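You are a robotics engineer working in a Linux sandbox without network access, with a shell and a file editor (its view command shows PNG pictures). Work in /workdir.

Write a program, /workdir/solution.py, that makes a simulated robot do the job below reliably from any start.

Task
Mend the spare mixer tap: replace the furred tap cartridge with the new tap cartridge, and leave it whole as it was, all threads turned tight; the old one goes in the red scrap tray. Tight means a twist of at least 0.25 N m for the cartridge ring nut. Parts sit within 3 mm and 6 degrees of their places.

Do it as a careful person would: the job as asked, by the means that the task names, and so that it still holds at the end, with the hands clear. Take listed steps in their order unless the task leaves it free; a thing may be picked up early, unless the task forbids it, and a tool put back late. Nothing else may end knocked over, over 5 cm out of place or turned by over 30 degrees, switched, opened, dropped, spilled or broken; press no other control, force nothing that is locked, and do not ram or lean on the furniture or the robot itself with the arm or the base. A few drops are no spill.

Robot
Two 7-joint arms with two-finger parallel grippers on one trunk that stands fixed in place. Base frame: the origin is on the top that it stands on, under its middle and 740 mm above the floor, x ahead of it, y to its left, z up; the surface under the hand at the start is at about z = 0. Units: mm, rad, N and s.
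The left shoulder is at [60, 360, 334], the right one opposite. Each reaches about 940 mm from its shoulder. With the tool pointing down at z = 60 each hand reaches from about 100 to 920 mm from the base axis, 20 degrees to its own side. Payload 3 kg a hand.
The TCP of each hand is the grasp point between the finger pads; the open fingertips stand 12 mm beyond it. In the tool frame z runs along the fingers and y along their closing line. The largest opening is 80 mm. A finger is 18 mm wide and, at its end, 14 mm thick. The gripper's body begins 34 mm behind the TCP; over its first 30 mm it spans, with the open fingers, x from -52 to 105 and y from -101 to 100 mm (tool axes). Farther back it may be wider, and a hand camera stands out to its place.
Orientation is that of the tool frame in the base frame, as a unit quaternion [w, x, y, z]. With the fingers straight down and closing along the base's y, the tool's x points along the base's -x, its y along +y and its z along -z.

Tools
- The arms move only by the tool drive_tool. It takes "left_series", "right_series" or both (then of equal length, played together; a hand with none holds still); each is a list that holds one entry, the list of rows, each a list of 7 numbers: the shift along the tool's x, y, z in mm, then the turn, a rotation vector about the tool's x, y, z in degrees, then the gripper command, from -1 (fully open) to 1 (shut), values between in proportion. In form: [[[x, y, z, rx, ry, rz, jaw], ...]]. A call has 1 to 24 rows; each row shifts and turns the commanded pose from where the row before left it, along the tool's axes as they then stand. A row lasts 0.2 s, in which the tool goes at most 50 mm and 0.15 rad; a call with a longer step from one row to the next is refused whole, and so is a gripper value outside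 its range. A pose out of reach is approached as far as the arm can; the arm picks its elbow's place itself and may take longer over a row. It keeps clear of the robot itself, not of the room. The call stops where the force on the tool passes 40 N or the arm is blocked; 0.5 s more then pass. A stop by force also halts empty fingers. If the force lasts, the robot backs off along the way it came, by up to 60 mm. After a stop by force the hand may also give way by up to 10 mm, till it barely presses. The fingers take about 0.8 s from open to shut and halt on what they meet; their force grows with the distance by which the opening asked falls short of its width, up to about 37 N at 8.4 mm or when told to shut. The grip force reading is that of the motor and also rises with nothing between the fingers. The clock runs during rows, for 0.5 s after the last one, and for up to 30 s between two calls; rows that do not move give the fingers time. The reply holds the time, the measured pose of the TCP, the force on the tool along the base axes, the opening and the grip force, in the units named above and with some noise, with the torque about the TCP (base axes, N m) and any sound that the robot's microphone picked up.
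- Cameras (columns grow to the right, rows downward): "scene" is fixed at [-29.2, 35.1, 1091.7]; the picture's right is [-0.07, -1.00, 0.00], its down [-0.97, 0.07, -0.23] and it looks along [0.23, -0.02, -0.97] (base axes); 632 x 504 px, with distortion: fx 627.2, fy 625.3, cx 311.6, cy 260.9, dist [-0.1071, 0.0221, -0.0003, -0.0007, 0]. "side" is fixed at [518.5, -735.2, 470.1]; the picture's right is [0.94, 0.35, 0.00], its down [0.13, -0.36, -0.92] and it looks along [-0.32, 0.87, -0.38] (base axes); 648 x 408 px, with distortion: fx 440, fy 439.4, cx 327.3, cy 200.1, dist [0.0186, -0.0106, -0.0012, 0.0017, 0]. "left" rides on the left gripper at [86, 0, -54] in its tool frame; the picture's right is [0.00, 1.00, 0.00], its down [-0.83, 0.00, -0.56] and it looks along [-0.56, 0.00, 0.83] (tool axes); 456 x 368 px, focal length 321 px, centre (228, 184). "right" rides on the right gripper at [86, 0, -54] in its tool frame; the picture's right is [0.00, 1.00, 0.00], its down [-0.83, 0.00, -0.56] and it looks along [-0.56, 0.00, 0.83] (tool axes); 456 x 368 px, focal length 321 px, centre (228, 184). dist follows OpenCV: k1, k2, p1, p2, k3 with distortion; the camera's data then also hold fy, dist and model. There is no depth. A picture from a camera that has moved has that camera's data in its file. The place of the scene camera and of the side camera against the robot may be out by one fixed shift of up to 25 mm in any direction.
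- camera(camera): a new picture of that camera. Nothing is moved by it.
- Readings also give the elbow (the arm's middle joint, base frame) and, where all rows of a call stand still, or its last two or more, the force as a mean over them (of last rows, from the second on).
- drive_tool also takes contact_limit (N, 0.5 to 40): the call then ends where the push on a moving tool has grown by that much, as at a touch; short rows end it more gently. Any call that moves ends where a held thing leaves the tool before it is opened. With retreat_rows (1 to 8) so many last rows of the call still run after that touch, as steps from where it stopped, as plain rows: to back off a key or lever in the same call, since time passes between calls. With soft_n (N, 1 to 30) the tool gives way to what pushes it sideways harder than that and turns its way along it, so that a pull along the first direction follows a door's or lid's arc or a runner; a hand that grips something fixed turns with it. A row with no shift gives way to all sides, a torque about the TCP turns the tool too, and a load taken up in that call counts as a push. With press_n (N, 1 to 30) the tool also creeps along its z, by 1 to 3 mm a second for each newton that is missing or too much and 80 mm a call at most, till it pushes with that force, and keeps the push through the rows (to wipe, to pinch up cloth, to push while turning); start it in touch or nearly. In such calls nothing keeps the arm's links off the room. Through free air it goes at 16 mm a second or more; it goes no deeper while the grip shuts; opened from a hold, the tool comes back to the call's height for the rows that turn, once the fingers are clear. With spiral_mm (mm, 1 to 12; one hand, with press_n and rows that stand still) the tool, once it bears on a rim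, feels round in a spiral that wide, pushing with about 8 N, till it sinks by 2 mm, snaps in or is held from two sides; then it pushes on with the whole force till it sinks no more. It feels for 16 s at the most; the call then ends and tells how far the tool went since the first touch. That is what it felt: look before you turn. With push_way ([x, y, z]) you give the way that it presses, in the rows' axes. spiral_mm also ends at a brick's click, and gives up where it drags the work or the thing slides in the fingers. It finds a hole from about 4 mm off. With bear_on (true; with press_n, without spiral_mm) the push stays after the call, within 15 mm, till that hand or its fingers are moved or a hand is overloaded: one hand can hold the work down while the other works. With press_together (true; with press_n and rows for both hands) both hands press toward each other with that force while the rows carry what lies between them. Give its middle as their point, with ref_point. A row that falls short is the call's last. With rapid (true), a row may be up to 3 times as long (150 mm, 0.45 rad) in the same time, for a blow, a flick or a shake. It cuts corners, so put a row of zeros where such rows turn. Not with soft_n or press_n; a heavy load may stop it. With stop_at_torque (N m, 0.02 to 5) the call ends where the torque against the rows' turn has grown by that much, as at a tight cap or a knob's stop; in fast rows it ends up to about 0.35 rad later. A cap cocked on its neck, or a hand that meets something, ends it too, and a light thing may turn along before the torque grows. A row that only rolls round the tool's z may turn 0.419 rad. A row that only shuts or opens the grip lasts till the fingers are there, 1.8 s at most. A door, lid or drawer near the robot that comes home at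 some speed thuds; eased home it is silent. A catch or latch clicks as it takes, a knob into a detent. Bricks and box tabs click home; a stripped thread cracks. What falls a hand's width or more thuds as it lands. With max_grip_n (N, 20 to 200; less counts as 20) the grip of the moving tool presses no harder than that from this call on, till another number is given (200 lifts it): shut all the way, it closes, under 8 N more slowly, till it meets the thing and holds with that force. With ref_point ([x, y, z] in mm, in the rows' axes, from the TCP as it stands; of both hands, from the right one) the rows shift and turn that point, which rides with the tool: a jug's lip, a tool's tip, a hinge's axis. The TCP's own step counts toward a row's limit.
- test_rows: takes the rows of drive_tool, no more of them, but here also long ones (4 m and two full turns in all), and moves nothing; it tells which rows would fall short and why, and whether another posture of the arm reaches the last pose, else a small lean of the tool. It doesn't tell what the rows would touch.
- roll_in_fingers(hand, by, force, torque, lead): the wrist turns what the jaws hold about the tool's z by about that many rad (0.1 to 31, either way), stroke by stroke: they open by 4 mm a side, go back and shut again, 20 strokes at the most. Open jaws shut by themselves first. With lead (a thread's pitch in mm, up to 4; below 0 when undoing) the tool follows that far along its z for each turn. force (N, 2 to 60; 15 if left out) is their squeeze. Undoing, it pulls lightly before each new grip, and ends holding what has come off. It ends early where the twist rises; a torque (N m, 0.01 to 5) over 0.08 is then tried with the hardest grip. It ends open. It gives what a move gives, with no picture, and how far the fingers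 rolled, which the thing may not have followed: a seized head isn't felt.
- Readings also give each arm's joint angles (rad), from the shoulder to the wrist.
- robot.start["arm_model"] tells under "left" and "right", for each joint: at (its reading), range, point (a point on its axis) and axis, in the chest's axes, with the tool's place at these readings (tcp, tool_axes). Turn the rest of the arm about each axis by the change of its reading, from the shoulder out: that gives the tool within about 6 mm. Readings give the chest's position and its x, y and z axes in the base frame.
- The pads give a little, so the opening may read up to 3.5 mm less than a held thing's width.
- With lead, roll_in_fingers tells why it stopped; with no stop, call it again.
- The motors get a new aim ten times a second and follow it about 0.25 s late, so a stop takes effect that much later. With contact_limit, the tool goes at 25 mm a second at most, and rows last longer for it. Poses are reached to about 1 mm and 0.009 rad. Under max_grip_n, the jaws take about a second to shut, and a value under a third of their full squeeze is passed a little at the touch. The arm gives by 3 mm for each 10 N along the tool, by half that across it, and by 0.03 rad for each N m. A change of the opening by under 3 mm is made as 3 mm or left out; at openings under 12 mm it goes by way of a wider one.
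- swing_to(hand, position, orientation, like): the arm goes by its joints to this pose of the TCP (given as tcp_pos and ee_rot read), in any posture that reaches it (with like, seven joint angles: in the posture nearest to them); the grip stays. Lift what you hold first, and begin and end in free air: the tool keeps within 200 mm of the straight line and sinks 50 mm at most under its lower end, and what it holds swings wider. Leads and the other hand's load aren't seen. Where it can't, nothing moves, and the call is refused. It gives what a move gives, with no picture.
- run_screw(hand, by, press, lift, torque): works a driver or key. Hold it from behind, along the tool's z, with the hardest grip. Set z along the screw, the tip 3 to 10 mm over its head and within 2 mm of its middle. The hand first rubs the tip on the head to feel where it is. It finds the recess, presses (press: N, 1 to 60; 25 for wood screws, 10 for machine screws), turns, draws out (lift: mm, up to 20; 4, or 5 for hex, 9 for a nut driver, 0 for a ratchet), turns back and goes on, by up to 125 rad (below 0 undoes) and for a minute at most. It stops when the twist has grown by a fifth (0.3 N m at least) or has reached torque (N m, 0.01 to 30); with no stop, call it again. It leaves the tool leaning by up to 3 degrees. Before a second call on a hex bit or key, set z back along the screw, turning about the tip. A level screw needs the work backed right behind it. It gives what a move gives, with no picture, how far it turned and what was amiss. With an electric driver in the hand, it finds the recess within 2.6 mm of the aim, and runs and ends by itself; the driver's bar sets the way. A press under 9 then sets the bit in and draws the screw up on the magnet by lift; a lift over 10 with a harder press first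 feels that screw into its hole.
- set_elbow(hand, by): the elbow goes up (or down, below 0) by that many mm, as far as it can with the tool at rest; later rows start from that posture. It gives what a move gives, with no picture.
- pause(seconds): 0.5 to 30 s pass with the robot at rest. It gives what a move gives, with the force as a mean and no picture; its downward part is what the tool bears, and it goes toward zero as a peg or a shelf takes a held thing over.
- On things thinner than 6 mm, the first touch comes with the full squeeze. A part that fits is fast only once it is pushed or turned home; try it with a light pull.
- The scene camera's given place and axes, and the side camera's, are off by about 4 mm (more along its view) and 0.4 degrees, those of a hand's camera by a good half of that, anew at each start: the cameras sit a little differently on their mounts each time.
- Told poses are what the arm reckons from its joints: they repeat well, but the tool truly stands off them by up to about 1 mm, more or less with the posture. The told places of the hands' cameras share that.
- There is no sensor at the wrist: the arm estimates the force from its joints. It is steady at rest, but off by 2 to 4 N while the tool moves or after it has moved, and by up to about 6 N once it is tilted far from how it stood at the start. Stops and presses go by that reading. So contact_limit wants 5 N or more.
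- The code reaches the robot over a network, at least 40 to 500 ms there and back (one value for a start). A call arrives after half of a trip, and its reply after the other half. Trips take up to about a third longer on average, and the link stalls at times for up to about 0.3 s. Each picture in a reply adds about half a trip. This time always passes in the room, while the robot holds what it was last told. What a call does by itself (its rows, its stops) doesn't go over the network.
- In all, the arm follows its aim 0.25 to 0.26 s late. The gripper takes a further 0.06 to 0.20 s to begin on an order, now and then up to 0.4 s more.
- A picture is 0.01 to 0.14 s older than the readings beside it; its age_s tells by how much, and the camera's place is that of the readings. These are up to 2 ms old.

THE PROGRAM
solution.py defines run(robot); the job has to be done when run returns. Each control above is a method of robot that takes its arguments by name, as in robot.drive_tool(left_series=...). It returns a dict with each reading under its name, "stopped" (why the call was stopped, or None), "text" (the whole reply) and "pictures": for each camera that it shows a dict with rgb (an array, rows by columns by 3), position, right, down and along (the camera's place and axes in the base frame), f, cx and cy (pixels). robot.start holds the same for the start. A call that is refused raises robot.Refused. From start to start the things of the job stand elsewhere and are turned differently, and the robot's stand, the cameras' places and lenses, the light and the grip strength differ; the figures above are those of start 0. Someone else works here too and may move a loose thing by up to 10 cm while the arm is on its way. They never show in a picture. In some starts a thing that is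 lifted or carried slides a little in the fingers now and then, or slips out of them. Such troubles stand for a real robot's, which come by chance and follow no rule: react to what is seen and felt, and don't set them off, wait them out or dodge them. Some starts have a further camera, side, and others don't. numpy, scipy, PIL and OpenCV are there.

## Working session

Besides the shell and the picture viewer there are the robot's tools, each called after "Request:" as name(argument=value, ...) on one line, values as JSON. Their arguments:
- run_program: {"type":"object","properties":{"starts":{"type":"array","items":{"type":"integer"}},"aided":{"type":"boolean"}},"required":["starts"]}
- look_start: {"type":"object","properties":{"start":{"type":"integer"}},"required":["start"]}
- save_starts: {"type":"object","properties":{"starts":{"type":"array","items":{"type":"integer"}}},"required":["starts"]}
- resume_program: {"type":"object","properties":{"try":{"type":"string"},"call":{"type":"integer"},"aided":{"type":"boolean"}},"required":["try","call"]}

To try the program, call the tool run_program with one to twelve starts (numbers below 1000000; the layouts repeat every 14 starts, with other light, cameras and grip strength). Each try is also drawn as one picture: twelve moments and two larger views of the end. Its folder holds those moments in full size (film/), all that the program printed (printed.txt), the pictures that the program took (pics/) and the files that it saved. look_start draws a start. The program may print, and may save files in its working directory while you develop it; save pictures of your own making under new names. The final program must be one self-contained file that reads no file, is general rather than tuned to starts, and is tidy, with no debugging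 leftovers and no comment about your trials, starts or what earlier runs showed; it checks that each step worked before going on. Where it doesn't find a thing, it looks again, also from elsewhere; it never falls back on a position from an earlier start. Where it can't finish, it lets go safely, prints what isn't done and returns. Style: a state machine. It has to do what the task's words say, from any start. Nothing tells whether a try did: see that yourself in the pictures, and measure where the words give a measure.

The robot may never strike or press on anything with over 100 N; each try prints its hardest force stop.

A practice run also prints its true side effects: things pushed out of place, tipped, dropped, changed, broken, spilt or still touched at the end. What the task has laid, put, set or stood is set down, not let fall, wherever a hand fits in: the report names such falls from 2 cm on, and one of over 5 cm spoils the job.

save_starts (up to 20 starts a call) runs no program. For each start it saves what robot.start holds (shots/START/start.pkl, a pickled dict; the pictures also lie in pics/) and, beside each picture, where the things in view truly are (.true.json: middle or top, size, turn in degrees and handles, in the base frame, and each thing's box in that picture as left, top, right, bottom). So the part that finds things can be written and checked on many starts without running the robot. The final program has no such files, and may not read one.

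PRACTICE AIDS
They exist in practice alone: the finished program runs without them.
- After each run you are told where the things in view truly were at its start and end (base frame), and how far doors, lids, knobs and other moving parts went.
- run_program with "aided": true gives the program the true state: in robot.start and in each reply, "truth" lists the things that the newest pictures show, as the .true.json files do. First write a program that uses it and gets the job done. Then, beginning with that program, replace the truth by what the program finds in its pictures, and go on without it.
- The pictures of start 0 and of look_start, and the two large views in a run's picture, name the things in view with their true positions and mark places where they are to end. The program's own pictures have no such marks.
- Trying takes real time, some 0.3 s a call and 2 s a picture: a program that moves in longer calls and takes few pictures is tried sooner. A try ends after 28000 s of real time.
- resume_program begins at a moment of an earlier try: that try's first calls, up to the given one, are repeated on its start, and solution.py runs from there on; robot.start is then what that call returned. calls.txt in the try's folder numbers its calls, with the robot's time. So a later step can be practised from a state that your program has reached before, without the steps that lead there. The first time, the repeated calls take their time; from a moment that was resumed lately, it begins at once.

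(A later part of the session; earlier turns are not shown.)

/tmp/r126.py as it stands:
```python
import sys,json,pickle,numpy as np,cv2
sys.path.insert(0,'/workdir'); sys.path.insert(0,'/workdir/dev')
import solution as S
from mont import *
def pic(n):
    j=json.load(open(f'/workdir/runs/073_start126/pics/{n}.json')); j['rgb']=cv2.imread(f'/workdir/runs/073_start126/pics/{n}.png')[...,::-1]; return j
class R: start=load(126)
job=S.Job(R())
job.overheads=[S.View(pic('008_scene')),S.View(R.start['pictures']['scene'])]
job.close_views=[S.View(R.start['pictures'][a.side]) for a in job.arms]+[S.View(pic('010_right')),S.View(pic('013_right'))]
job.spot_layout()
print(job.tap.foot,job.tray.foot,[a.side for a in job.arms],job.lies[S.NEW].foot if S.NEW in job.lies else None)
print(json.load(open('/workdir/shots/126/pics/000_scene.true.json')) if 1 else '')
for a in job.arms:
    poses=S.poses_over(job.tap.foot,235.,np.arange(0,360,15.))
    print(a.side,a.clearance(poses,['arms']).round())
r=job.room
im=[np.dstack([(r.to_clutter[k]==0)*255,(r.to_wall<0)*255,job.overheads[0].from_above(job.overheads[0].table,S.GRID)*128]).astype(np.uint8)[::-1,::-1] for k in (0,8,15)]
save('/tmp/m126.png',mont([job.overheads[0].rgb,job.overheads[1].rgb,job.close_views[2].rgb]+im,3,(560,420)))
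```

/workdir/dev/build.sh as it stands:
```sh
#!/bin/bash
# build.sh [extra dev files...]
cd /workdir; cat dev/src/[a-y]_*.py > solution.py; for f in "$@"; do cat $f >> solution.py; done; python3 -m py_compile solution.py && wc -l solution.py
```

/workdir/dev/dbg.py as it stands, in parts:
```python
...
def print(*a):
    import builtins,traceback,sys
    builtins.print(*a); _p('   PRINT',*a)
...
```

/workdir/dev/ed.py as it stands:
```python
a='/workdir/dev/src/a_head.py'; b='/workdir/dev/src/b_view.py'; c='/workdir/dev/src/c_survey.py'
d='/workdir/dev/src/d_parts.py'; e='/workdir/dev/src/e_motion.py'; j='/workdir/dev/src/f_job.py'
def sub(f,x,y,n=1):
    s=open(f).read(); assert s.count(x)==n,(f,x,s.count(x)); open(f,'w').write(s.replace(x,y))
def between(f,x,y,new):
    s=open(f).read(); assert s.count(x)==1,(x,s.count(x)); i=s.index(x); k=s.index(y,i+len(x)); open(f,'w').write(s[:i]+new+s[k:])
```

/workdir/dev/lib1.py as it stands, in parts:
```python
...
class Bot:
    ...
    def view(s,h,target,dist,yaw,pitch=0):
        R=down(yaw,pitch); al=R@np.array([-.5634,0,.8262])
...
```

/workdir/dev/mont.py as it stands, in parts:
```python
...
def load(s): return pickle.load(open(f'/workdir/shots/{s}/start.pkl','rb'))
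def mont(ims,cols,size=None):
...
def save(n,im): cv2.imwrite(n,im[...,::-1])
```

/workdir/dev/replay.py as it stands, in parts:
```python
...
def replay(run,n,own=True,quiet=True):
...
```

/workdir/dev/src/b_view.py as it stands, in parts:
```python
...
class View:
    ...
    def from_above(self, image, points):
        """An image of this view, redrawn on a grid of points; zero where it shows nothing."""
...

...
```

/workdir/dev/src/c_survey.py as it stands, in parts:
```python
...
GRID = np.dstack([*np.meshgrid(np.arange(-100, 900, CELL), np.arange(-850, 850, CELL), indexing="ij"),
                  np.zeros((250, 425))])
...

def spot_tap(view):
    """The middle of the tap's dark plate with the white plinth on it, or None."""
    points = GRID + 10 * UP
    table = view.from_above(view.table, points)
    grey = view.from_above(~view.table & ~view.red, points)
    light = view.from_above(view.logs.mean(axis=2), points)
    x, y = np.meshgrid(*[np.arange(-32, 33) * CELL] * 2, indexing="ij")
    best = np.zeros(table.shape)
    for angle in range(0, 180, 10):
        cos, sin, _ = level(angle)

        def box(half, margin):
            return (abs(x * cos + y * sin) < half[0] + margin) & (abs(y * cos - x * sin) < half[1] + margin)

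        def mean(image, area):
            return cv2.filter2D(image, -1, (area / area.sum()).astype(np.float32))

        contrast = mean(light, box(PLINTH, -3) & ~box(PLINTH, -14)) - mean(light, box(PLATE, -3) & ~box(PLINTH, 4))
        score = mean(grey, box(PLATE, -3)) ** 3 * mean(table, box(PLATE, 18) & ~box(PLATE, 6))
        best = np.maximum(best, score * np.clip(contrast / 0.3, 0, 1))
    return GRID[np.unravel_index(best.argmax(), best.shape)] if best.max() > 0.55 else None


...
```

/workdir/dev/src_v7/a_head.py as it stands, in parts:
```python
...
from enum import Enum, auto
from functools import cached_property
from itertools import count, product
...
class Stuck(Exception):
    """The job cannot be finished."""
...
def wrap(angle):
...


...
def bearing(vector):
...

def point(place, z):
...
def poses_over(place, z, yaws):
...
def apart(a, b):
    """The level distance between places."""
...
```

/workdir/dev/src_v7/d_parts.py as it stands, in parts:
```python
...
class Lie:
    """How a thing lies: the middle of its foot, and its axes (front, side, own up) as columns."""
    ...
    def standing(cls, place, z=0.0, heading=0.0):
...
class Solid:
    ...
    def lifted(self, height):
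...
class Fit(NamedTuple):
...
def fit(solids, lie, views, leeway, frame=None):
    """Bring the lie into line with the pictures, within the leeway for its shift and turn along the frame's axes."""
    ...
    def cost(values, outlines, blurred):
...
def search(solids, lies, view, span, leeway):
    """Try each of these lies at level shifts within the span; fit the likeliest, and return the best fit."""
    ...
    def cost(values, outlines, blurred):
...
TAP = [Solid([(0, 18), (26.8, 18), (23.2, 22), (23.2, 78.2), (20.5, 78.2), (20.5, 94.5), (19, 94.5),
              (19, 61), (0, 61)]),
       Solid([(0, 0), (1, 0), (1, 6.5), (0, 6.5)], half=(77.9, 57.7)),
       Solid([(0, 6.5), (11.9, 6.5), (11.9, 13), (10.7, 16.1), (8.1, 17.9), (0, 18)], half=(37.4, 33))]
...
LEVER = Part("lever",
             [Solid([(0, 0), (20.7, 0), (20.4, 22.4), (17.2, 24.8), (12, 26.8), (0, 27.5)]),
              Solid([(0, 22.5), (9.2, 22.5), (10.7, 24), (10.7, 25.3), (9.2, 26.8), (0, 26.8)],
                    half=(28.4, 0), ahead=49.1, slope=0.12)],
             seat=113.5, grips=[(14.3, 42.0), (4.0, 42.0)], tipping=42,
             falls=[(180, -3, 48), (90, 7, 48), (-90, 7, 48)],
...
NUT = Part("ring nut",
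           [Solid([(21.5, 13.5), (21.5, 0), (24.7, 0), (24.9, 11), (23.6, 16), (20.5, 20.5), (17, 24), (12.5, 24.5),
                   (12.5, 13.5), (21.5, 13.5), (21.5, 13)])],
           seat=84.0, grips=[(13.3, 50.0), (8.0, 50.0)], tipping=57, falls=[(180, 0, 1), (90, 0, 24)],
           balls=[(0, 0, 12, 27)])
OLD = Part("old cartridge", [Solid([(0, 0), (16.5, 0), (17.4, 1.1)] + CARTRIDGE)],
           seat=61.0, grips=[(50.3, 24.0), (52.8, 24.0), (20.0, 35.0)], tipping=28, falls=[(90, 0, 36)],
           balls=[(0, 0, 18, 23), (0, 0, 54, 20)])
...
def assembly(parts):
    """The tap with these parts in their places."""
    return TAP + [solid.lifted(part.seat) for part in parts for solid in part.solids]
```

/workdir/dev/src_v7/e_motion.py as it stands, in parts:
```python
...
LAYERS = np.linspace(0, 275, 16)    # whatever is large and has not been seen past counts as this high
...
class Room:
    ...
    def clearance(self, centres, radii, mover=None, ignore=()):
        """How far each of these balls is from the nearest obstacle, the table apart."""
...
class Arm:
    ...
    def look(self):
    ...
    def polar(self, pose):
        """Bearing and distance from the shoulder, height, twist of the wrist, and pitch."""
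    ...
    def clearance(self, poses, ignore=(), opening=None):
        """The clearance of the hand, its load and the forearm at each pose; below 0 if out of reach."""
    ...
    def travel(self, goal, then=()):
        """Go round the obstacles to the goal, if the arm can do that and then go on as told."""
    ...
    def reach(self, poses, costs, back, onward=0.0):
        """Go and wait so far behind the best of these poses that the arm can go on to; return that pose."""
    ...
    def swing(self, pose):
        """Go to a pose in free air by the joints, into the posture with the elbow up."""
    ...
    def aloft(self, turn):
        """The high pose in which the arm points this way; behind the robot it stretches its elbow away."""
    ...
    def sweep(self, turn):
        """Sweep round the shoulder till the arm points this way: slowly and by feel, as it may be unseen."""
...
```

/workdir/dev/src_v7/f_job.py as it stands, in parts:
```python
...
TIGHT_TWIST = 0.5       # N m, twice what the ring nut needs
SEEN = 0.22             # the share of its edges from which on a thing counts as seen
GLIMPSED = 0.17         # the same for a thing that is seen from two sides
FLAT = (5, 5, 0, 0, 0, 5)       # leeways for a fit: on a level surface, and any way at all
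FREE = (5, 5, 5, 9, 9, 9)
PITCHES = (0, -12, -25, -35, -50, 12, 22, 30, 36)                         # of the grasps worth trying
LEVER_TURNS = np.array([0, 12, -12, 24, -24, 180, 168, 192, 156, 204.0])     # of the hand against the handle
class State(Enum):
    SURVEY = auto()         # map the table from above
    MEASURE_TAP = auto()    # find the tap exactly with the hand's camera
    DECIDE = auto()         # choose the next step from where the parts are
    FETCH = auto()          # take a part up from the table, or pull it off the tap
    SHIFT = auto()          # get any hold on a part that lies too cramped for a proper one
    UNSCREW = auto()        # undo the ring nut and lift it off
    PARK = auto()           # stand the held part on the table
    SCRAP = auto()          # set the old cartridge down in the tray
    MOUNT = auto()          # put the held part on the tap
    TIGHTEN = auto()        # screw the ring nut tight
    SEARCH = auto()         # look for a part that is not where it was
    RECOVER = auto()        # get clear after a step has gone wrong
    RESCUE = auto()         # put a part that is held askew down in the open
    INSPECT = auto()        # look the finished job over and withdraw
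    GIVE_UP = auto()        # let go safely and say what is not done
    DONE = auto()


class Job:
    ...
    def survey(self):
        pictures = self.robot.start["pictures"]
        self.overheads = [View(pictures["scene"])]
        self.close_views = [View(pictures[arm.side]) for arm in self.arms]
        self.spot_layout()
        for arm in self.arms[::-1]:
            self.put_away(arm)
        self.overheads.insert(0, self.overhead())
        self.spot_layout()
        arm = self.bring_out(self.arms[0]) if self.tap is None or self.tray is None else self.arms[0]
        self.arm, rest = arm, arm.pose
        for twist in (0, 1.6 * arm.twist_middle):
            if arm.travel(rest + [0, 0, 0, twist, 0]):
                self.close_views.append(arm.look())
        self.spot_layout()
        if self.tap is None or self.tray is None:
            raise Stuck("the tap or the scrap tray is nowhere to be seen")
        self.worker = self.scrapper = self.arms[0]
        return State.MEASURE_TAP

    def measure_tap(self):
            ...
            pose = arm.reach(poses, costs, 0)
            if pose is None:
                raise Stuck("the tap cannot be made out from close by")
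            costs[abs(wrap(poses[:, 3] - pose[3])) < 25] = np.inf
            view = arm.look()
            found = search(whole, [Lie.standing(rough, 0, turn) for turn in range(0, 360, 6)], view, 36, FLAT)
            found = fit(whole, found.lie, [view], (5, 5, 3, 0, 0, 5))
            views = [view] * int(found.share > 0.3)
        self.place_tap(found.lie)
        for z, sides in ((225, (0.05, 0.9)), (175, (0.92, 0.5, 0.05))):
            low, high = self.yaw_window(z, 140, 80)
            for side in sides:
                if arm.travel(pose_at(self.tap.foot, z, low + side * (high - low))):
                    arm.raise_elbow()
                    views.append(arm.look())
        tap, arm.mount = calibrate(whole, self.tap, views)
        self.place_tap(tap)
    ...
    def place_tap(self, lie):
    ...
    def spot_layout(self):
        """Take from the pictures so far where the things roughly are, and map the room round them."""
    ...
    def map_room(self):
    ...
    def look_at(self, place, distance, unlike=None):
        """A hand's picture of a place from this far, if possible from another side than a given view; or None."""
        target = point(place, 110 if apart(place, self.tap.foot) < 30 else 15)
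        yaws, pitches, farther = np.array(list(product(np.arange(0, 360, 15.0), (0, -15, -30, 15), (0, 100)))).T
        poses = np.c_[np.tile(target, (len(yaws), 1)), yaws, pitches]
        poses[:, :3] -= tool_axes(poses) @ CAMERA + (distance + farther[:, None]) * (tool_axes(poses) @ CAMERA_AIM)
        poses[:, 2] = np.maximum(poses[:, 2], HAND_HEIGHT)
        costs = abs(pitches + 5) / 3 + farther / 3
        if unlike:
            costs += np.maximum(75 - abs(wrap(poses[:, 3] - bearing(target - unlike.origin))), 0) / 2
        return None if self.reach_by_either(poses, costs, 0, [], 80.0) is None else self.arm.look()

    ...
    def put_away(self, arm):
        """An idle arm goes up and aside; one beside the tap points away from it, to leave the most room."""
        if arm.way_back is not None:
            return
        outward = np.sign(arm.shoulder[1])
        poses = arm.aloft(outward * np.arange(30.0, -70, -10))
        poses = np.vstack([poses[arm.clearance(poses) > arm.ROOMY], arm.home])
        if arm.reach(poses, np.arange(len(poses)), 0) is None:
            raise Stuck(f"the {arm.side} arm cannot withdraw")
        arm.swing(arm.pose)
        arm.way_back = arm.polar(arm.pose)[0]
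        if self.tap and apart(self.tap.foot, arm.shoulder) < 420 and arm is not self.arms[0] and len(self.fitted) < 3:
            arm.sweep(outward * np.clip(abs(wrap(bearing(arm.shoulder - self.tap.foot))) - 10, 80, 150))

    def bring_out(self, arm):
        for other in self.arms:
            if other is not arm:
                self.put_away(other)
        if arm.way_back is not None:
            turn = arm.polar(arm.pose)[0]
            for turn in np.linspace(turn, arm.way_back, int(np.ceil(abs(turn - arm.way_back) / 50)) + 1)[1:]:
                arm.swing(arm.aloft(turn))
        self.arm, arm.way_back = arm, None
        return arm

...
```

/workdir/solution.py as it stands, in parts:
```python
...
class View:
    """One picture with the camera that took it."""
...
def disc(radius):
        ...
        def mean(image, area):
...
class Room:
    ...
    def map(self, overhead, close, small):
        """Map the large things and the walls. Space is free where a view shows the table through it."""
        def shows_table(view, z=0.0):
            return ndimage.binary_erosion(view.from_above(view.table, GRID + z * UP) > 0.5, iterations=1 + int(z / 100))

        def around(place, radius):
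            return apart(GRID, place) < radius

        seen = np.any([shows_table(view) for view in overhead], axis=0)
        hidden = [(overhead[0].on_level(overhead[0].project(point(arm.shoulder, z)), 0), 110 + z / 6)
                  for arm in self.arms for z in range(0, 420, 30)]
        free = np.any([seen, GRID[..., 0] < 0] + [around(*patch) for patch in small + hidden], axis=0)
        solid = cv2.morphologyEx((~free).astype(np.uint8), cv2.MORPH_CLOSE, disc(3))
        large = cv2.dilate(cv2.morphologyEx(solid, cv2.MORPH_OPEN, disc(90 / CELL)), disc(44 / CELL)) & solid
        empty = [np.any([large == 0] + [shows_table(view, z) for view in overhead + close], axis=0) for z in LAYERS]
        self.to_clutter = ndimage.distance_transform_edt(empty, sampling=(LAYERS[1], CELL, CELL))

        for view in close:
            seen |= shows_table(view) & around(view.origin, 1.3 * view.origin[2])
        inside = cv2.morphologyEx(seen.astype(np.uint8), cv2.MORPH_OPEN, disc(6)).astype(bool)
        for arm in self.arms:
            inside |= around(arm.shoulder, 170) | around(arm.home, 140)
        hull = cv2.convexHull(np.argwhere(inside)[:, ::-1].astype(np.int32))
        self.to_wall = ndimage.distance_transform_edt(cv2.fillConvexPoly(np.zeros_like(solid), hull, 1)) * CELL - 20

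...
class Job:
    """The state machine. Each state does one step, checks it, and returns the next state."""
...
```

View /tmp/m.png

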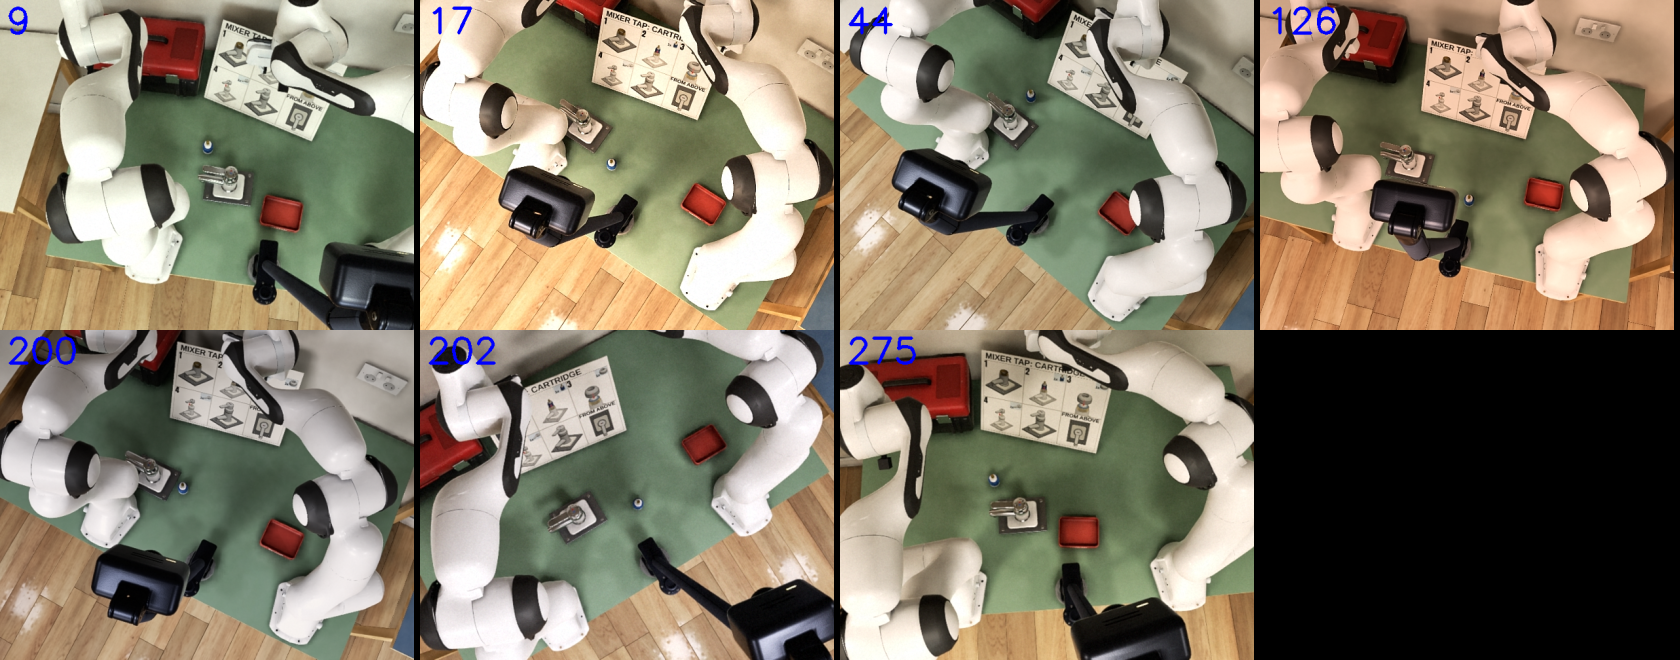

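```bash
cd /workdir/dev; cat > /tmp/x.py <<'EOF'
from ed import *
sub(c,'''    """The middle of the tap's dark plate with the white plinth on it, or None."""''','''    """The middle of the tap's dark plate with the white plinth on it, or None; in doubt its outline decides."""''')
sub(c,'''    return GRID[np.unravel_index(best.argmax(), best.shape)] if best.max() > 0.55 else None
''','''    peaks = (best == ndimage.maximum_filter(best, 31)) & (best > 0.3)
    likely = GRID[peaks][np.argsort(-best[peaks])][:2]
    return next((place for place in likely if best.max() > 0.6 or search_tap(view, place).share > SEEN), None)
''')
sub(c,'''def spot_tap(view):''','''@cache
def spot_tap(view):''')
sub(a,'from functools import cached_property','from functools import cache, cached_property')
sub(d,'''    return TAP + [solid.lifted(part.seat) for part in parts for solid in part.solids]
''','''    return TAP + [solid.lifted(part.seat) for part in parts for solid in part.solids]


def search_tap(view, place):
    """The best fit of the tap as it is before the job, standing near this place."""
    lies = [Lie.standing(place, 0, turn) for turn in range(0, 360, 6)]
    return search(assembly([LEVER, NUT, OLD]), lies, view, 36, FLAT)
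''')
old='''SEEN = 0.22             # the share of its edges from which on a thing counts as seen
GLIMPSED = 0.17         # the same for a thing that is seen from two sides
FLAT = (5, 5, 0, 0, 0, 5)       # leeways for a fit: on a level surface, and any way at all
FREE = (5, 5, 5, 9, 9, 9)
'''
sub(j,old,'')
open('/tmp/consts','w').write(old)
sub(j,'''    MEASURE_TAP = auto() ''','''    LOOK_ROUND = auto()     # look for the tap and the tray with the hands' cameras
    MEASURE_TAP = auto() ''')
between(j,'''        arm = self.bring_out(self.arms[0]) if self.tap is None''','''        self.place_tap(found.lie)''','''        self.arm, rest = self.arms[0], self.arms[0].pose
        for twist in (0, 1.6 * self.arm.twist_middle):
            if self.arm.travel(rest + [0, 0, 0, twist, 0]):
                self.close_views.append(self.arm.look())
        self.spot_layout()
        return State.MEASURE_TAP if self.tap and self.tray else State.LOOK_ROUND

    def look_round(self):
        for x, y in product((230, 480), (230, 0, -230)):
            self.close_views += filter(None, [self.look_at((x, y), 480)])
            self.spot_layout()
            if self.tap and self.tray:
                return State.MEASURE_TAP
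        raise Stuck("the tap or the scrap tray is nowhere to be seen")

    def measure_tap(self):
        arm = self.worker = self.scrapper = self.bring_out(self.arms[0])
        rough, whole = self.tap.foot, assembly([LEVER, NUT, OLD])
        poses = np.vstack([poses_over(rough, z, np.arange(0, 360, 15.0)) for z in (235, 335)])
        while True:
            pose = arm.reach(poses, arm.cost(poses, 0) + poses[:, 2], 0)
            if pose is None:
                raise Stuck("the tap cannot be made out from close by")
            views = [arm.look()]
            found = fit(whole, search_tap(views[0], rough).lie, views, (5, 5, 3, 0, 0, 5))
            if found.share > 0.3 and pose[2] < LAYERS[-1]:
                break
            poses = poses[(poses[:, 2] != pose[2]) | (abs(wrap(poses[:, 3] - pose[3])) > 25)]
            self.close_views += views
            self.map_room()
''')
sub(j,'''        target = point(place, 110 if apart(place, self.tap.foot) < 30 else 15)
''','''        target = point(place, 110 if self.measured and apart(place, self.tap.foot) < 30 else 15)
''')
between(j,'''        if arm.way_back is not None:
            return
        outward''','''    def bring_out''','''        outward = np.sign(arm.shoulder[1])
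        if arm.way_back is None:
            poses = arm.aloft(outward * np.arange(30.0, -70, -10))
            poses = np.vstack([poses[arm.clearance(poses) > arm.ROOMY], arm.home])
            if arm.reach(poses, np.arange(len(poses)), 0) is None:
                raise Stuck(f"the {arm.side} arm cannot withdraw")
            arm.swing(arm.pose)
            arm.way_back = arm.polar(arm.pose)[0]
        beside = self.tap and apart(self.tap.foot, arm.shoulder) < 420 and arm is not self.arms[0]
        if beside and len(self.fitted) < 3 and abs(arm.polar(arm.pose)[0] - arm.way_back) < 1:
            arm.sweep(outward * np.clip(abs(wrap(bearing(arm.shoulder - self.tap.foot))) - 10, 80, 150))

''')
EOF
PYTHONPATH=. python3 /tmp/x.py; sed -n 1,30p src/d_parts.py; grep -n "^CHANCE\|^MOUNT_ERROR" src/*
```

```text
# ------------------------------------------------------------------------------------ shapes

CHANCE = 0.15           # the share of its edges that a thing may seem to show where it is not
MOUNT_ERROR = np.array([2.0, 2.0, 2.0, 0.2, 0.2, 0.2])


class Lie:
    """How a thing lies: the middle of its foot, and its axes (front, side, own up) as columns."""

    def __init__(self, foot, axes=np.eye(3)):
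        self.foot, self.axes = np.array(foot, float), axes

    @classmethod
    def standing(cls, place, z=0.0, heading=0.0):
        return cls(point(place, z), np.stack([level(heading), level(heading + 90), UP], axis=1))

    @property
    def heading(self):
        return bearing(self.axes[:, 1]) - 90

    @property
    def tilt(self):
        return np.degrees(np.arccos(np.clip(self.axes[2, 2], -1, 1)))

    def at(self, points):
        return self.foot + np.asarray(points, float) @ self.axes.T

    @classmethod
    def of_tool(cls, pose):
        return cls(pose[:3], tool_axes(pose))
src/d_parts.py:3:CHANCE = 0.15           # the share of its edges that a thing may seem to show where it is not
src/d_parts.py:4:MOUNT_ERROR = np.array([2.0, 2.0, 2.0, 0.2, 0.2, 0.2])
```

```bash
cd /workdir/dev; cat > /tmp/x.py <<'EOF'
from ed import *
sub(d,'''CHANCE = 0.15           # the share of its edges that a thing may seem to show where it is not
''','''CHANCE = 0.15           # the share of its edges that a thing may seem to show where it is not
SEEN = 0.22             # the share from which on it counts as seen
GLIMPSED = 0.17         # the same for a thing that is seen from two sides
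FLAT = (5, 5, 0, 0, 0, 5)       # leeways for a fit: on a level surface, and any way at all
FREE = (5, 5, 5, 9, 9, 9)
''')
EOF
PYTHONPATH=. python3 /tmp/x.py; grep -n "GRID\|CELL\|PLATE\|PLINTH\|TRAY" src/d_parts.py; mv src/c_survey.py src/d_survey.py; mv src/d_parts.py src/c_parts.py
sed -i "s#src/c_survey.py#src/d_survey.py#; s#src/d_parts.py#src/c_parts.py#" ed.py; tail -c 200 src/c_parts.py | cat -A | tail -4; tail -c 100 src/d_survey.py | cat -A | tail -3; head -c 120 src/c_parts.py; head -c 120 src/d_survey.py; ./build.sh; python3 -m pyflakes ../solution.py 2>&1 | head; awk 'length>121' ../solution.py; python3 /tmp/r126.py | cut -c1-150
```

```text
    lies = [Lie.standing(place, 0, turn) for turn in range(0, 360, 6)]$
    return search(assembly([LEVER, NUT, OLD]), lies, view, 36, FLAT)$
$
$
    return GRID[peaks][np.argsort((distance / span / 3 - score)[peaks])]$
$
$
# ------------------------------------------------------------------------------------ shapes

CHANCE = 0.15           ## ------------------------------------------------------------------------- the table from afar

CELL = 4.0
GRID = np.ds1976 solution.py
python3.13: No module named pyflakes
[260. 250.   0.] [ 254. -246.    0.] ['right', 'left'] [164.   6.   0.]
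{'time_s': 0.0, 'things': [{'name': 'new tap cartridge', 'centre': [171.0, -4.0, 34.0], 'size': [35.0, 35.0, 68.0], 'yaw': -99.0, 'tilt': 0, 'foot_top
right [  72.   72.   72.   67.   65.   62.   64.   72.   72.   72.   72.   72.
   72.   72.   65.   62.   66.   66. -103. -118. -127. -112.   60.   64.]
left [-119. -119. -119. -119. -119. -119. -119. -129. -119. -119. -119. -119.
 -119. -119. -119. -119. -119. -119. -119. -119. -119. -119. -119. -119.]
```

```bash
cd /workdir/dev; ./build.sh dev/log.py dev/dbg.py
```

```text
2065 solution.py
```

Request:
run_program(starts=[126,241,200])

```text
start 126: the program ran to its end; ended at 99 s after 50 calls; force stops 0; side effects: none; picture: runs/080_start126/film.png
truly, at the start (base frame, mm): new tap cartridge middle [171.0, -4.0, 34.0], turned -99.0 degrees; cartridge ring nut middle [260.0, 240.0, 96.0], turned -180.0 degrees; mixer lever middle [260.0, 274.0, 129.0], turned -180.0 degrees; scrap dish top [255.0, -260.0, 4.0], turned -90.0 degrees; hobby tool box lid middle [684.0, 590.0, 167.0], turned to -0.0 degrees (shut 0.0, open 105.0); leaflet middle [572.0, 45.0, 133.0], turned -94.0 degrees; hobby tool box middle [685.0, 590.0, 62.0], turned -90.0 degrees; third socket switch middle [809.0, -305.0, 287.0], turned to -7.0 degrees (shut -7.0, open 7.0); fourth socket switch middle [809.0, -335.0, 287.0], turned to 7.0 degrees (shut -7.0, open 7.0)
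truly, at the end (base frame, mm): new tap cartridge middle [171.0, -4.0, 34.0], turned -99.0 degrees; cartridge ring nut middle [260.0, 240.0, 96.0], turned -180.0 degrees; mixer lever middle [260.0, 274.0, 129.0], turned -180.0 degrees; scrap dish top [255.0, -260.0, 4.0], turned -90.0 degrees; fourth socket switch middle [809.0, -335.0, 287.0], turned to 7.0 degrees (shut -7.0, open 7.0); third socket switch middle [809.0, -305.0, 287.0], turned to -7.0 degrees (shut -7.0, open 7.0)
truly, parts that move: hobby tool box lid turns from 0 (shut) to 105 (open) degrees: -0 at the start, -0 to -0 on the way, -0 at the end; third socket switch turns from -7 (shut) to 7 (open) degrees: -7 at the start, -7 to -7 on the way, -7 at the end; fourth socket switch turns from -7 (shut) to 7 (open) degrees: 7 at the start, 7 to 7 on the way, 7 at the end
Giving up: there is no room to turn the hand over the tap.
Not done: the old cartridge is not in the tray; the new cartridge is not fitted; the ring nut is not fitted; the lever is not fitted

start 241: the program ran to its end; ended at 637 s after 414 calls; force stops 0; side effects: none; picture: runs/080_start241/film.png
truly, at the start (base frame, mm): new tap cartridge middle [148.0, 132.0, 34.0], turned -26.0 degrees; cartridge ring nut middle [210.0, 290.0, 96.0], turned 180.0 degrees; mixer lever middle [210.0, 324.0, 129.0], turned 180.0 degrees; scrap dish top [205.0, -210.0, 4.0], turned -90.0 degrees; hobby tool box lid middle [634.0, 640.0, 167.0], turned to -0.0 degrees (shut 0.0, open 105.0); leaflet middle [515.0, 194.0, 133.0], turned -78.0 degrees; hobby tool box middle [635.0, 640.0, 62.0], turned -90.0 degrees; third socket switch middle [758.0, -255.0, 287.0], turned to -7.0 degrees (shut -7.0, open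 7.0)
truly, at the end (base frame, mm): cartridge ring nut middle [210.0, 290.0, 97.0], turned -136.0 degrees; mixer lever middle [209.0, 324.0, 129.0], turned -179.0 degrees; furred tap cartridge middle [192.0, -217.0, 38.0], turned 95.0 degrees; scrap dish top [205.0, -210.0, 4.0], turned -90.0 degrees; fourth socket switch middle [758.0, -285.0, 287.0], turned to 7.0 degrees (shut -7.0, open 7.0); third socket switch middle [758.0, -255.0, 287.0], turned to -7.0 degrees (shut -7.0, open 7.0)
truly, parts that move: hobby tool box lid turns from 0 (shut) to 105 (open) degrees: -0 at the start, -0 to -0 on the way, -0 at the end; third socket switch turns from -7 (shut) to 7 (open) degrees: -7 at the start, -7 to -7 on the way, -7 at the end; fourth socket switch turns from -7 (shut) to 7 (open) degrees: 7 at the start, 7 to 7 on the way, 7 at the end
The tap has its new cartridge, and the old one is in the scrap tray.

start 200: the program ran to its end; ended at 752 s after 465 calls; force stops 0; side effects: none; picture: runs/080_start200/film.png
truly, at the start (base frame, mm): new tap cartridge middle [216.0, 175.0, 34.0], turned -125.0 degrees; cartridge ring nut middle [210.0, 290.0, 96.0], turned 180.0 degrees; mixer lever middle [210.0, 324.0, 129.0], turned 180.0 degrees; scrap dish top [205.0, -210.0, 4.0], turned -90.0 degrees; leaflet middle [576.0, 159.0, 133.0], turned -79.0 degrees; hobby tool box lid middle [634.0, 640.0, 167.0], turned to -0.0 degrees (shut 0.0, open 105.0); hobby tool box middle [635.0, 640.0, 62.0], turned -90.0 degrees; third socket switch middle [758.0, -255.0, 287.0], turned to -7.0 degrees (shut -7.0, open 7.0); fourth socket switch middle [758.0, -285.0, 287.0], turned to 7.0 degrees (shut -7.0, open 7.0)
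truly, at the end (base frame, mm): new tap cartridge middle [209.0, 290.0, 95.0], turned -112.0 degrees; cartridge ring nut middle [210.0, 290.0, 96.0], turned -151.0 degrees; mixer lever middle [211.0, 324.0, 129.0], turned 178.0 degrees; furred tap cartridge middle [194.0, -211.0, 38.0], turned 116.0 degrees; scrap dish top [205.0, -210.0, 4.0], turned -90.0 degrees; fourth socket switch middle [758.0, -285.0, 287.0], turned to 7.0 degrees (shut -7.0, open 7.0); third socket switch middle [758.0, -255.0, 287.0], turned to -7.0 degrees (shut -7.0, open 7.0)
truly, parts that move: hobby tool box lid turns from 0 (shut) to 105 (open) degrees: -0 at the start, -0 to -0 on the way, -0 at the end; third socket switch turns from -7 (shut) to 7 (open) degrees: -7 at the start, -7 to -7 on the way, -7 at the end; fourth socket switch turns from -7 (shut) to 7 (open) degrees: 7 at the start, 7 to 7 on the way, 7 at the end
Looking for the lever.
The tap has its new cartridge, and the old one is in the scrap tray.
```

```bash
cd /workdir/dev; cat ../runs/080_start126/dbg.txt | cut -c1-170 | tail -40; cat > /tmp/r2.py <<'EOF'
import sys; sys.path.insert(0,'/workdir/dev')
from replay import *; from mont import *
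job,G=replay('080_start126',49)
r=job.room; GRID=G['GRID']
im=[np.dstack([(r.to_clutter[k]==0)*255,(r.to_wall<0)*255,job.overheads[0].from_above(job.overheads[0].table,GRID)*128]).astype(np.uint8) for k in (0,6,12)]
for i in im: cv2.circle(i,(int((240+850)/4),int((260+100)/4)),4,(255,255,255),-1)
save('/tmp/m.png',mont([job.overheads[-1].rgb,job.close_views[-1].rgb,job.close_views[-3].rgb]+[i[::-1,::-1] for i in im],3,(560,400)))
EOF
python3 /tmp/r2.py
```

```text
  4 drive l t15 [223.6 746.8 429.7] 66.7 0.2 F[ 1.4 -0.4  1.8] Mz-0.02 o80.0 g0 q3 -0.3  
  5 swing l t17 [223.9 746.8 429.9] 67.2 0.1 F[0.5 0.3 0.7] Mz0.05 o80.0 g0 q3 0.0  
  6 drive l t29 [-57.2 825.4 429.7] 104.1 -0.2 F[ 0.5 -1.1  1.6] Mz0.01 o80.0 g0 q3 -0.3  
  7 swing l t31 [-57.  825.2 429.3] 104.1 -0.2 F[ 1.2 -0.8  0.7] Mz-0.05 o80.0 g0 q3 -0.0  
  8 drive l t44 [-321.7  667.2  429.6] 141.5 0.3 F[ 0.4  0.3 -0.2] Mz-0.11 o80.0 g0 q3 -0.4  
  9 swing l t46 [-322.1  667.5  429.9] 141.4 0.3 F[ 0.7 -0.9  0.5] Mz0.06 o80.0 g0 q3 -0.1  
  11 drive r t48 [ 473.3 -433.2  429.8] -9.9 0.3 F[-0.2  0.3 -1.2] Mz-0.12 o80.0 g0 q3 -0.3  
  12 swing r t50 [ 473.5 -432.7  429.7] -9.9 0.1 F[ 0.6  0.9 -0.1] Mz0.04 o80.0 g0 q3 -0.0  
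  13 pic scene ['survey', 'g'] 
  15 pic right ['survey', 'g'] 
  17 drive r t55 [ 473.8 -432.9  429.5] 62.1 0.2 F[-0.2  0.4 -0.3] Mz-0.04 o80.0 g0 q3 -0.2  
  18 pic right ['survey', 'g'] 
18 t55 MEASURE_TAP  right
  20 drive r t61 [259.9 250.5 234.4] 75.0 -0.2 F[-0.9 -1.1 -0.1] Mz-0.11 o80.0 g0 q3 0.6  
  21 set_e r t62 [259.7 250.1 234.8] 75.0 -0.0 F[-0.8 -0.3  0.3] Mz-0.02 o80.0 g0 q3 0.5  
  22 pic right ['measure_tap', 'g'] 
    window (225, 140, 80) [ 46.7 186.7]
  26 drive r t68 [258.2 241.6 225.1] 53.6 -0.1 F[-0.5  0.3  0.3] Mz0.1 o80.0 g0 q3 0.4  
  27 pic right ['measure_tap', 'g'] 
  29 drive r t72 [258.1 241.4 224.6] 172.5 -0.0 F[-0.5 -0.9 -1.4] Mz-0.03 o80.0 g0 q3 0.8  
  30 set_e r t74 [258.  241.6 225. ] 172.7 -0.1 F[-0.1 -1.6 -0.9] Mz-0.1 o80.0 g0 q3 0.4  
  31 pic right ['measure_tap', 'g'] 
    window (175, 140, 80) [ 46.7 186.7]
  35 drive r t75 [258.3 241.2 175. ] 175.4 -0.0 F[ 0.8  0.8 -0.7] Mz-0.02 o80.0 g0 q3 0.4  
  36 pic right ['measure_tap', 'g'] 
  38 drive r t78 [258.3 241.4 175.3] 116.5 -0.0 F[-1.  -1.5  0. ] Mz-0.17 o80.0 g0 q3 0.2  
  39 pic right ['measure_tap', 'g'] 
  41 drive r t81 [258.6 241.4 174.8] 53.5 0.1 F[ 1.1  0.2 -0.3] Mz-0.09 o80.0 g0 q3 0.1  
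  42 pic right ['measure_tap', 'g'] 
  43 pic scene ['measure_tap', 'g'] 
   PRINT Giving up: there is no room to turn the hand over the tap.
43 t81 GIVE_UP  right
   PRINT Not done: the old cartridge is not in the tray; the new cartridge is not fitted; the ring nut is not fitted; the lever is not fitted
  45 drive r t91 [308.2 241.6 224.4] 53.7 0.1 F[-0.8 -0.9 -0.1] Mz-0.07 o80.0 g0 q3 0.0  
    45 make_room True  
  47 drive r t95 [ 472.4 -433.4  429.6] -10.0 0.1 F[-1.6  0.8  0.3] Mz-0.04 o80.0 g0 q3 -0.5  
  48 set_e r t97 [ 472.2 -433.   429.3] -10.0 0.1 F[-1.6  0.1  0.5] Mz0.12 o80.0 g0 q3 -0.4  
  49 drive r t98 [ 473.2 -432.6  430.5] -10.0 0.1 F[-1.8  0.   0.3] Mz0.05 o80.0 g0 q3 -0.4  
  50 swing r t99 [ 474.1 -432.3  430.2] -10.0 0.1 F[-1.6 -0.1  0.6] Mz-0.01 o80.0 g0 q3 -0.0  
PEAK MB 312 (-1, -1)
Giving up: there is no room to turn the hand over the tap.
Not done: the old cartridge is not in the tray; the new cartridge is not fitted; the ring nut is not fitted; the lever is not fitted
```

View /tmp/m.png

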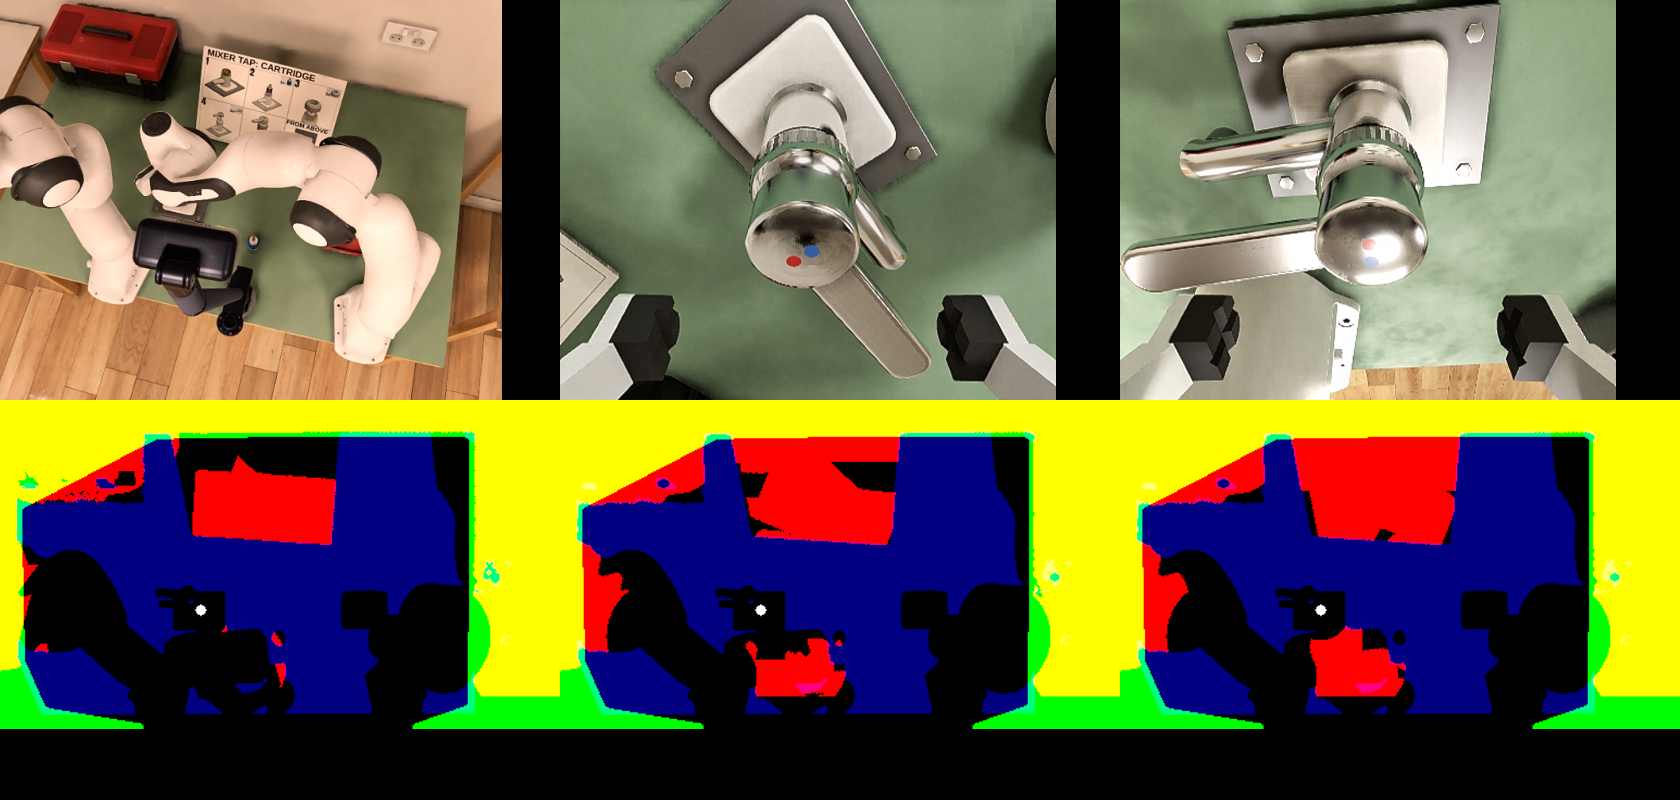

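```bash
cd /workdir/dev; cat > /tmp/x.py <<'EOF'
from ed import *
sub(e,'''        empty = [np.any([large == 0] + [shows_table(view, z) for view in overhead + close], axis=0) for z in LAYERS]
''','''        footing = cv2.morphologyEx(large & ~np.any([shows_table(view) for view in close], axis=0), cv2.MORPH_OPEN, disc(9))
        large = ndimage.binary_propagation(footing, mask=large)     # with no footing, it was only hidden from above
        empty = [np.any([~large] + [shows_table(view, z) for view in overhead + close], axis=0) for z in LAYERS]
''')
sub(e,'''        footing = cv2.morphologyEx(large & ~np.any([shows_table(view) for view in close], axis=0), cv2.MORPH_OPEN, disc(9))
''','''        bare = np.any([shows_table(view) for view in close], axis=0)
        footing = cv2.morphologyEx(large & ~bare, cv2.MORPH_OPEN, disc(9))
''')
EOF
PYTHONPATH=. python3 /tmp/x.py; ./build.sh dev/log.py dev/dbg.py; cat > /tmp/r3.py <<'EOF'
import sys,json,glob,pickle,numpy as np,cv2,os
os.environ['OMP_NUM_THREADS']='1'
sys.path.insert(0,'/workdir'); sys.path.insert(0,'/workdir/dev')
import solution as S, final_073 as O
from mont import *
from multiprocessing import Pool
def pic(f):
    j=json.load(open(f[:-4]+'.json')); j['rgb']=cv2.imread(f)[...,::-1]; return j
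def one(d):
    fs=sorted(glob.glob(d+'/pics/*.png')); sc=[f for f in fs if 'scene' in f][:3]; out=[]
    hand=[f for f in fs if f<sc[-1] and ('left.' in f or 'right.' in f)]
    class R: start=load(0)
    for M in(S,O):
        job=M.Job(R()); job.overheads=[S.View(pic(f)) for f in (sc[1],sc[0],sc[2])]; job.close_views=[S.View(pic(f)) for f in hand]
        job.spot_layout(); out.append(job.room.to_clutter==0)
    diff=(out[0]!=out[1]).any(0)
    return d[14:],diff.sum(),S.GRID[diff].mean(0).round() if diff.any() else ''
if __name__=='__main__':
    cv2.setNumThreads(1)
    for r in Pool(2).map(one,sorted(glob.glob('/workdir/runs/0[67][13]_start1*')+glob.glob('/workdir/runs/080*'))[:]):
        if r[1]: print(*r)
EOF
sed -i "s#sorted(glob.glob('/workdir/runs/0\[67\]\[13\]_start1\*')+glob.glob('/workdir/runs/080\*'))\[:\]#[d for d in sorted(glob.glob('/workdir/runs/0[67][13]_start1*')+glob.glob('/workdir/runs/080*')) if len(glob.glob(d+'/pics/*scene.png'))>2]#" /tmp/r3.py; python3 /tmp/r3.py
```

```text
2068 solution.py
061_start123 3 [768.  54.   0.]
073_start132 1 [588. 542.   0.]
```

```bash
cd /workdir/dev; cat > /tmp/r2.py <<'EOF'
import sys; sys.path.insert(0,'/workdir/dev')
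from replay import *; from mont import *
from scipy import ndimage
job,G=replay('080_start126',43,own=False)
r=job.room; GRID=G['GRID']
def st(view): return ndimage.binary_erosion(view.from_above(view.table, GRID) > 0.5)
bare=np.any([st(v) for v in job.close_views],axis=0); seen=np.any([st(v) for v in job.overheads],axis=0)
im=[np.dstack([(r.to_clutter[k]==0)*255,bare*100,seen*128]).astype(np.uint8) for k in (0,6,12)]
save('/tmp/m.png',mont([i[::-1,::-1][90:,80:330] for i in im],3,(600,400)))
EOF
python3 /tmp/r2.py
```

```text
(no output)
```

View /tmp/m.png

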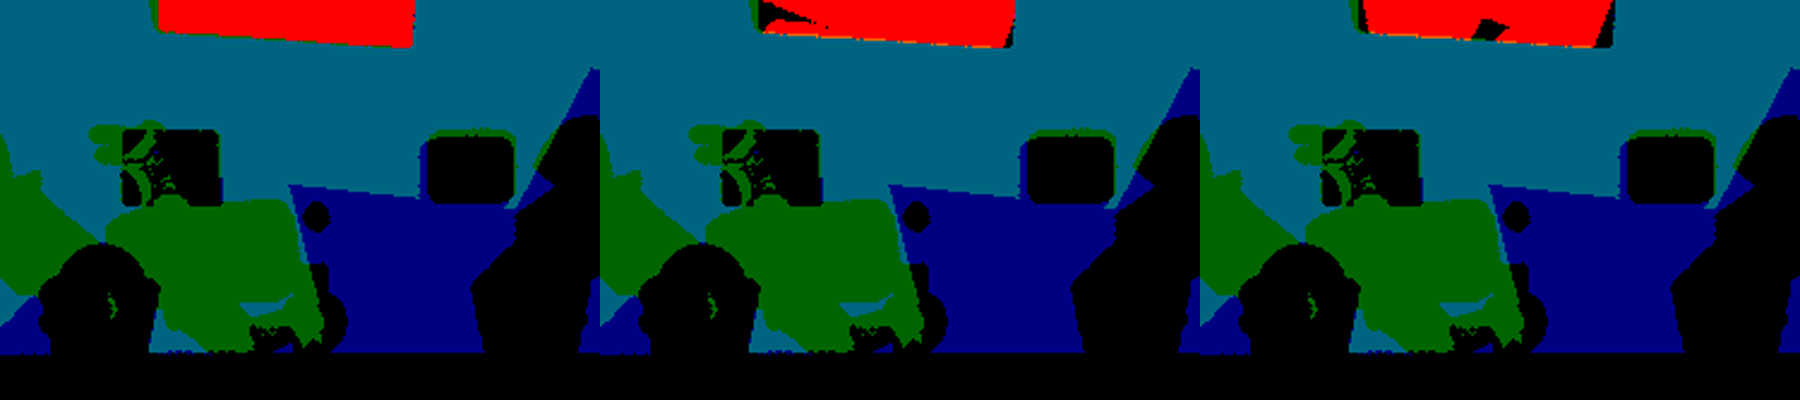

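Request:
run_program(starts=[126])

```text
start 126: the program ran to its end; ended at 583 s after 343 calls; force stops 0; side effects: none; picture: runs/081_start126/film.png
truly, at the start (base frame, mm): new tap cartridge middle [171.0, -4.0, 34.0], turned -99.0 degrees; cartridge ring nut middle [260.0, 240.0, 96.0], turned -180.0 degrees; mixer lever middle [260.0, 274.0, 129.0], turned -180.0 degrees; scrap dish top [255.0, -260.0, 4.0], turned -90.0 degrees; hobby tool box lid middle [684.0, 590.0, 167.0], turned to -0.0 degrees (shut 0.0, open 105.0); leaflet middle [572.0, 45.0, 133.0], turned -94.0 degrees; hobby tool box middle [685.0, 590.0, 62.0], turned -90.0 degrees; third socket switch middle [809.0, -305.0, 287.0], turned to -7.0 degrees (shut -7.0, open 7.0); fourth socket switch middle [809.0, -335.0, 287.0], turned to 7.0 degrees (shut -7.0, open 7.0)
truly, at the end (base frame, mm): new tap cartridge middle [259.0, 240.0, 95.0], turned 171.0 degrees; cartridge ring nut middle [260.0, 240.0, 96.0], turned -60.0 degrees; mixer lever middle [260.0, 274.0, 129.0], turned 180.0 degrees; furred tap cartridge middle [243.0, -264.0, 38.0], turned 144.0 degrees; fourth socket switch middle [809.0, -335.0, 287.0], turned to 7.0 degrees (shut -7.0, open 7.0); third socket switch middle [809.0, -305.0, 287.0], turned to -7.0 degrees (shut -7.0, open 7.0)
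truly, parts that move: hobby tool box lid turns from 0 (shut) to 105 (open) degrees: -0 at the start, -0 to -0 on the way, -0 at the end; third socket switch turns from -7 (shut) to 7 (open) degrees: -7 at the start, -7 to -7 on the way, -7 at the end; fourth socket switch turns from -7 (shut) to 7 (open) degrees: 7 at the start, 7 to 7 on the way, 7 at the end
The tap has its new cartridge, and the old one is in the scrap tray.
```

```bash
cd /workdir/dev; cat > blind.py <<'EOF'

# ---- dev only: the scene camera shows neither tap nor tray
_st,_sy=spot_tap,spot_tray
def spot_tap(v): return None if v.origin[2]>800 else _st(v)
def spot_tray(v): return None if v.origin[2]>800 else _sy(v)
EOF
./build.sh dev/log.py dev/dbg.py dev/blind.py
```

```text
2073 solution.py
```

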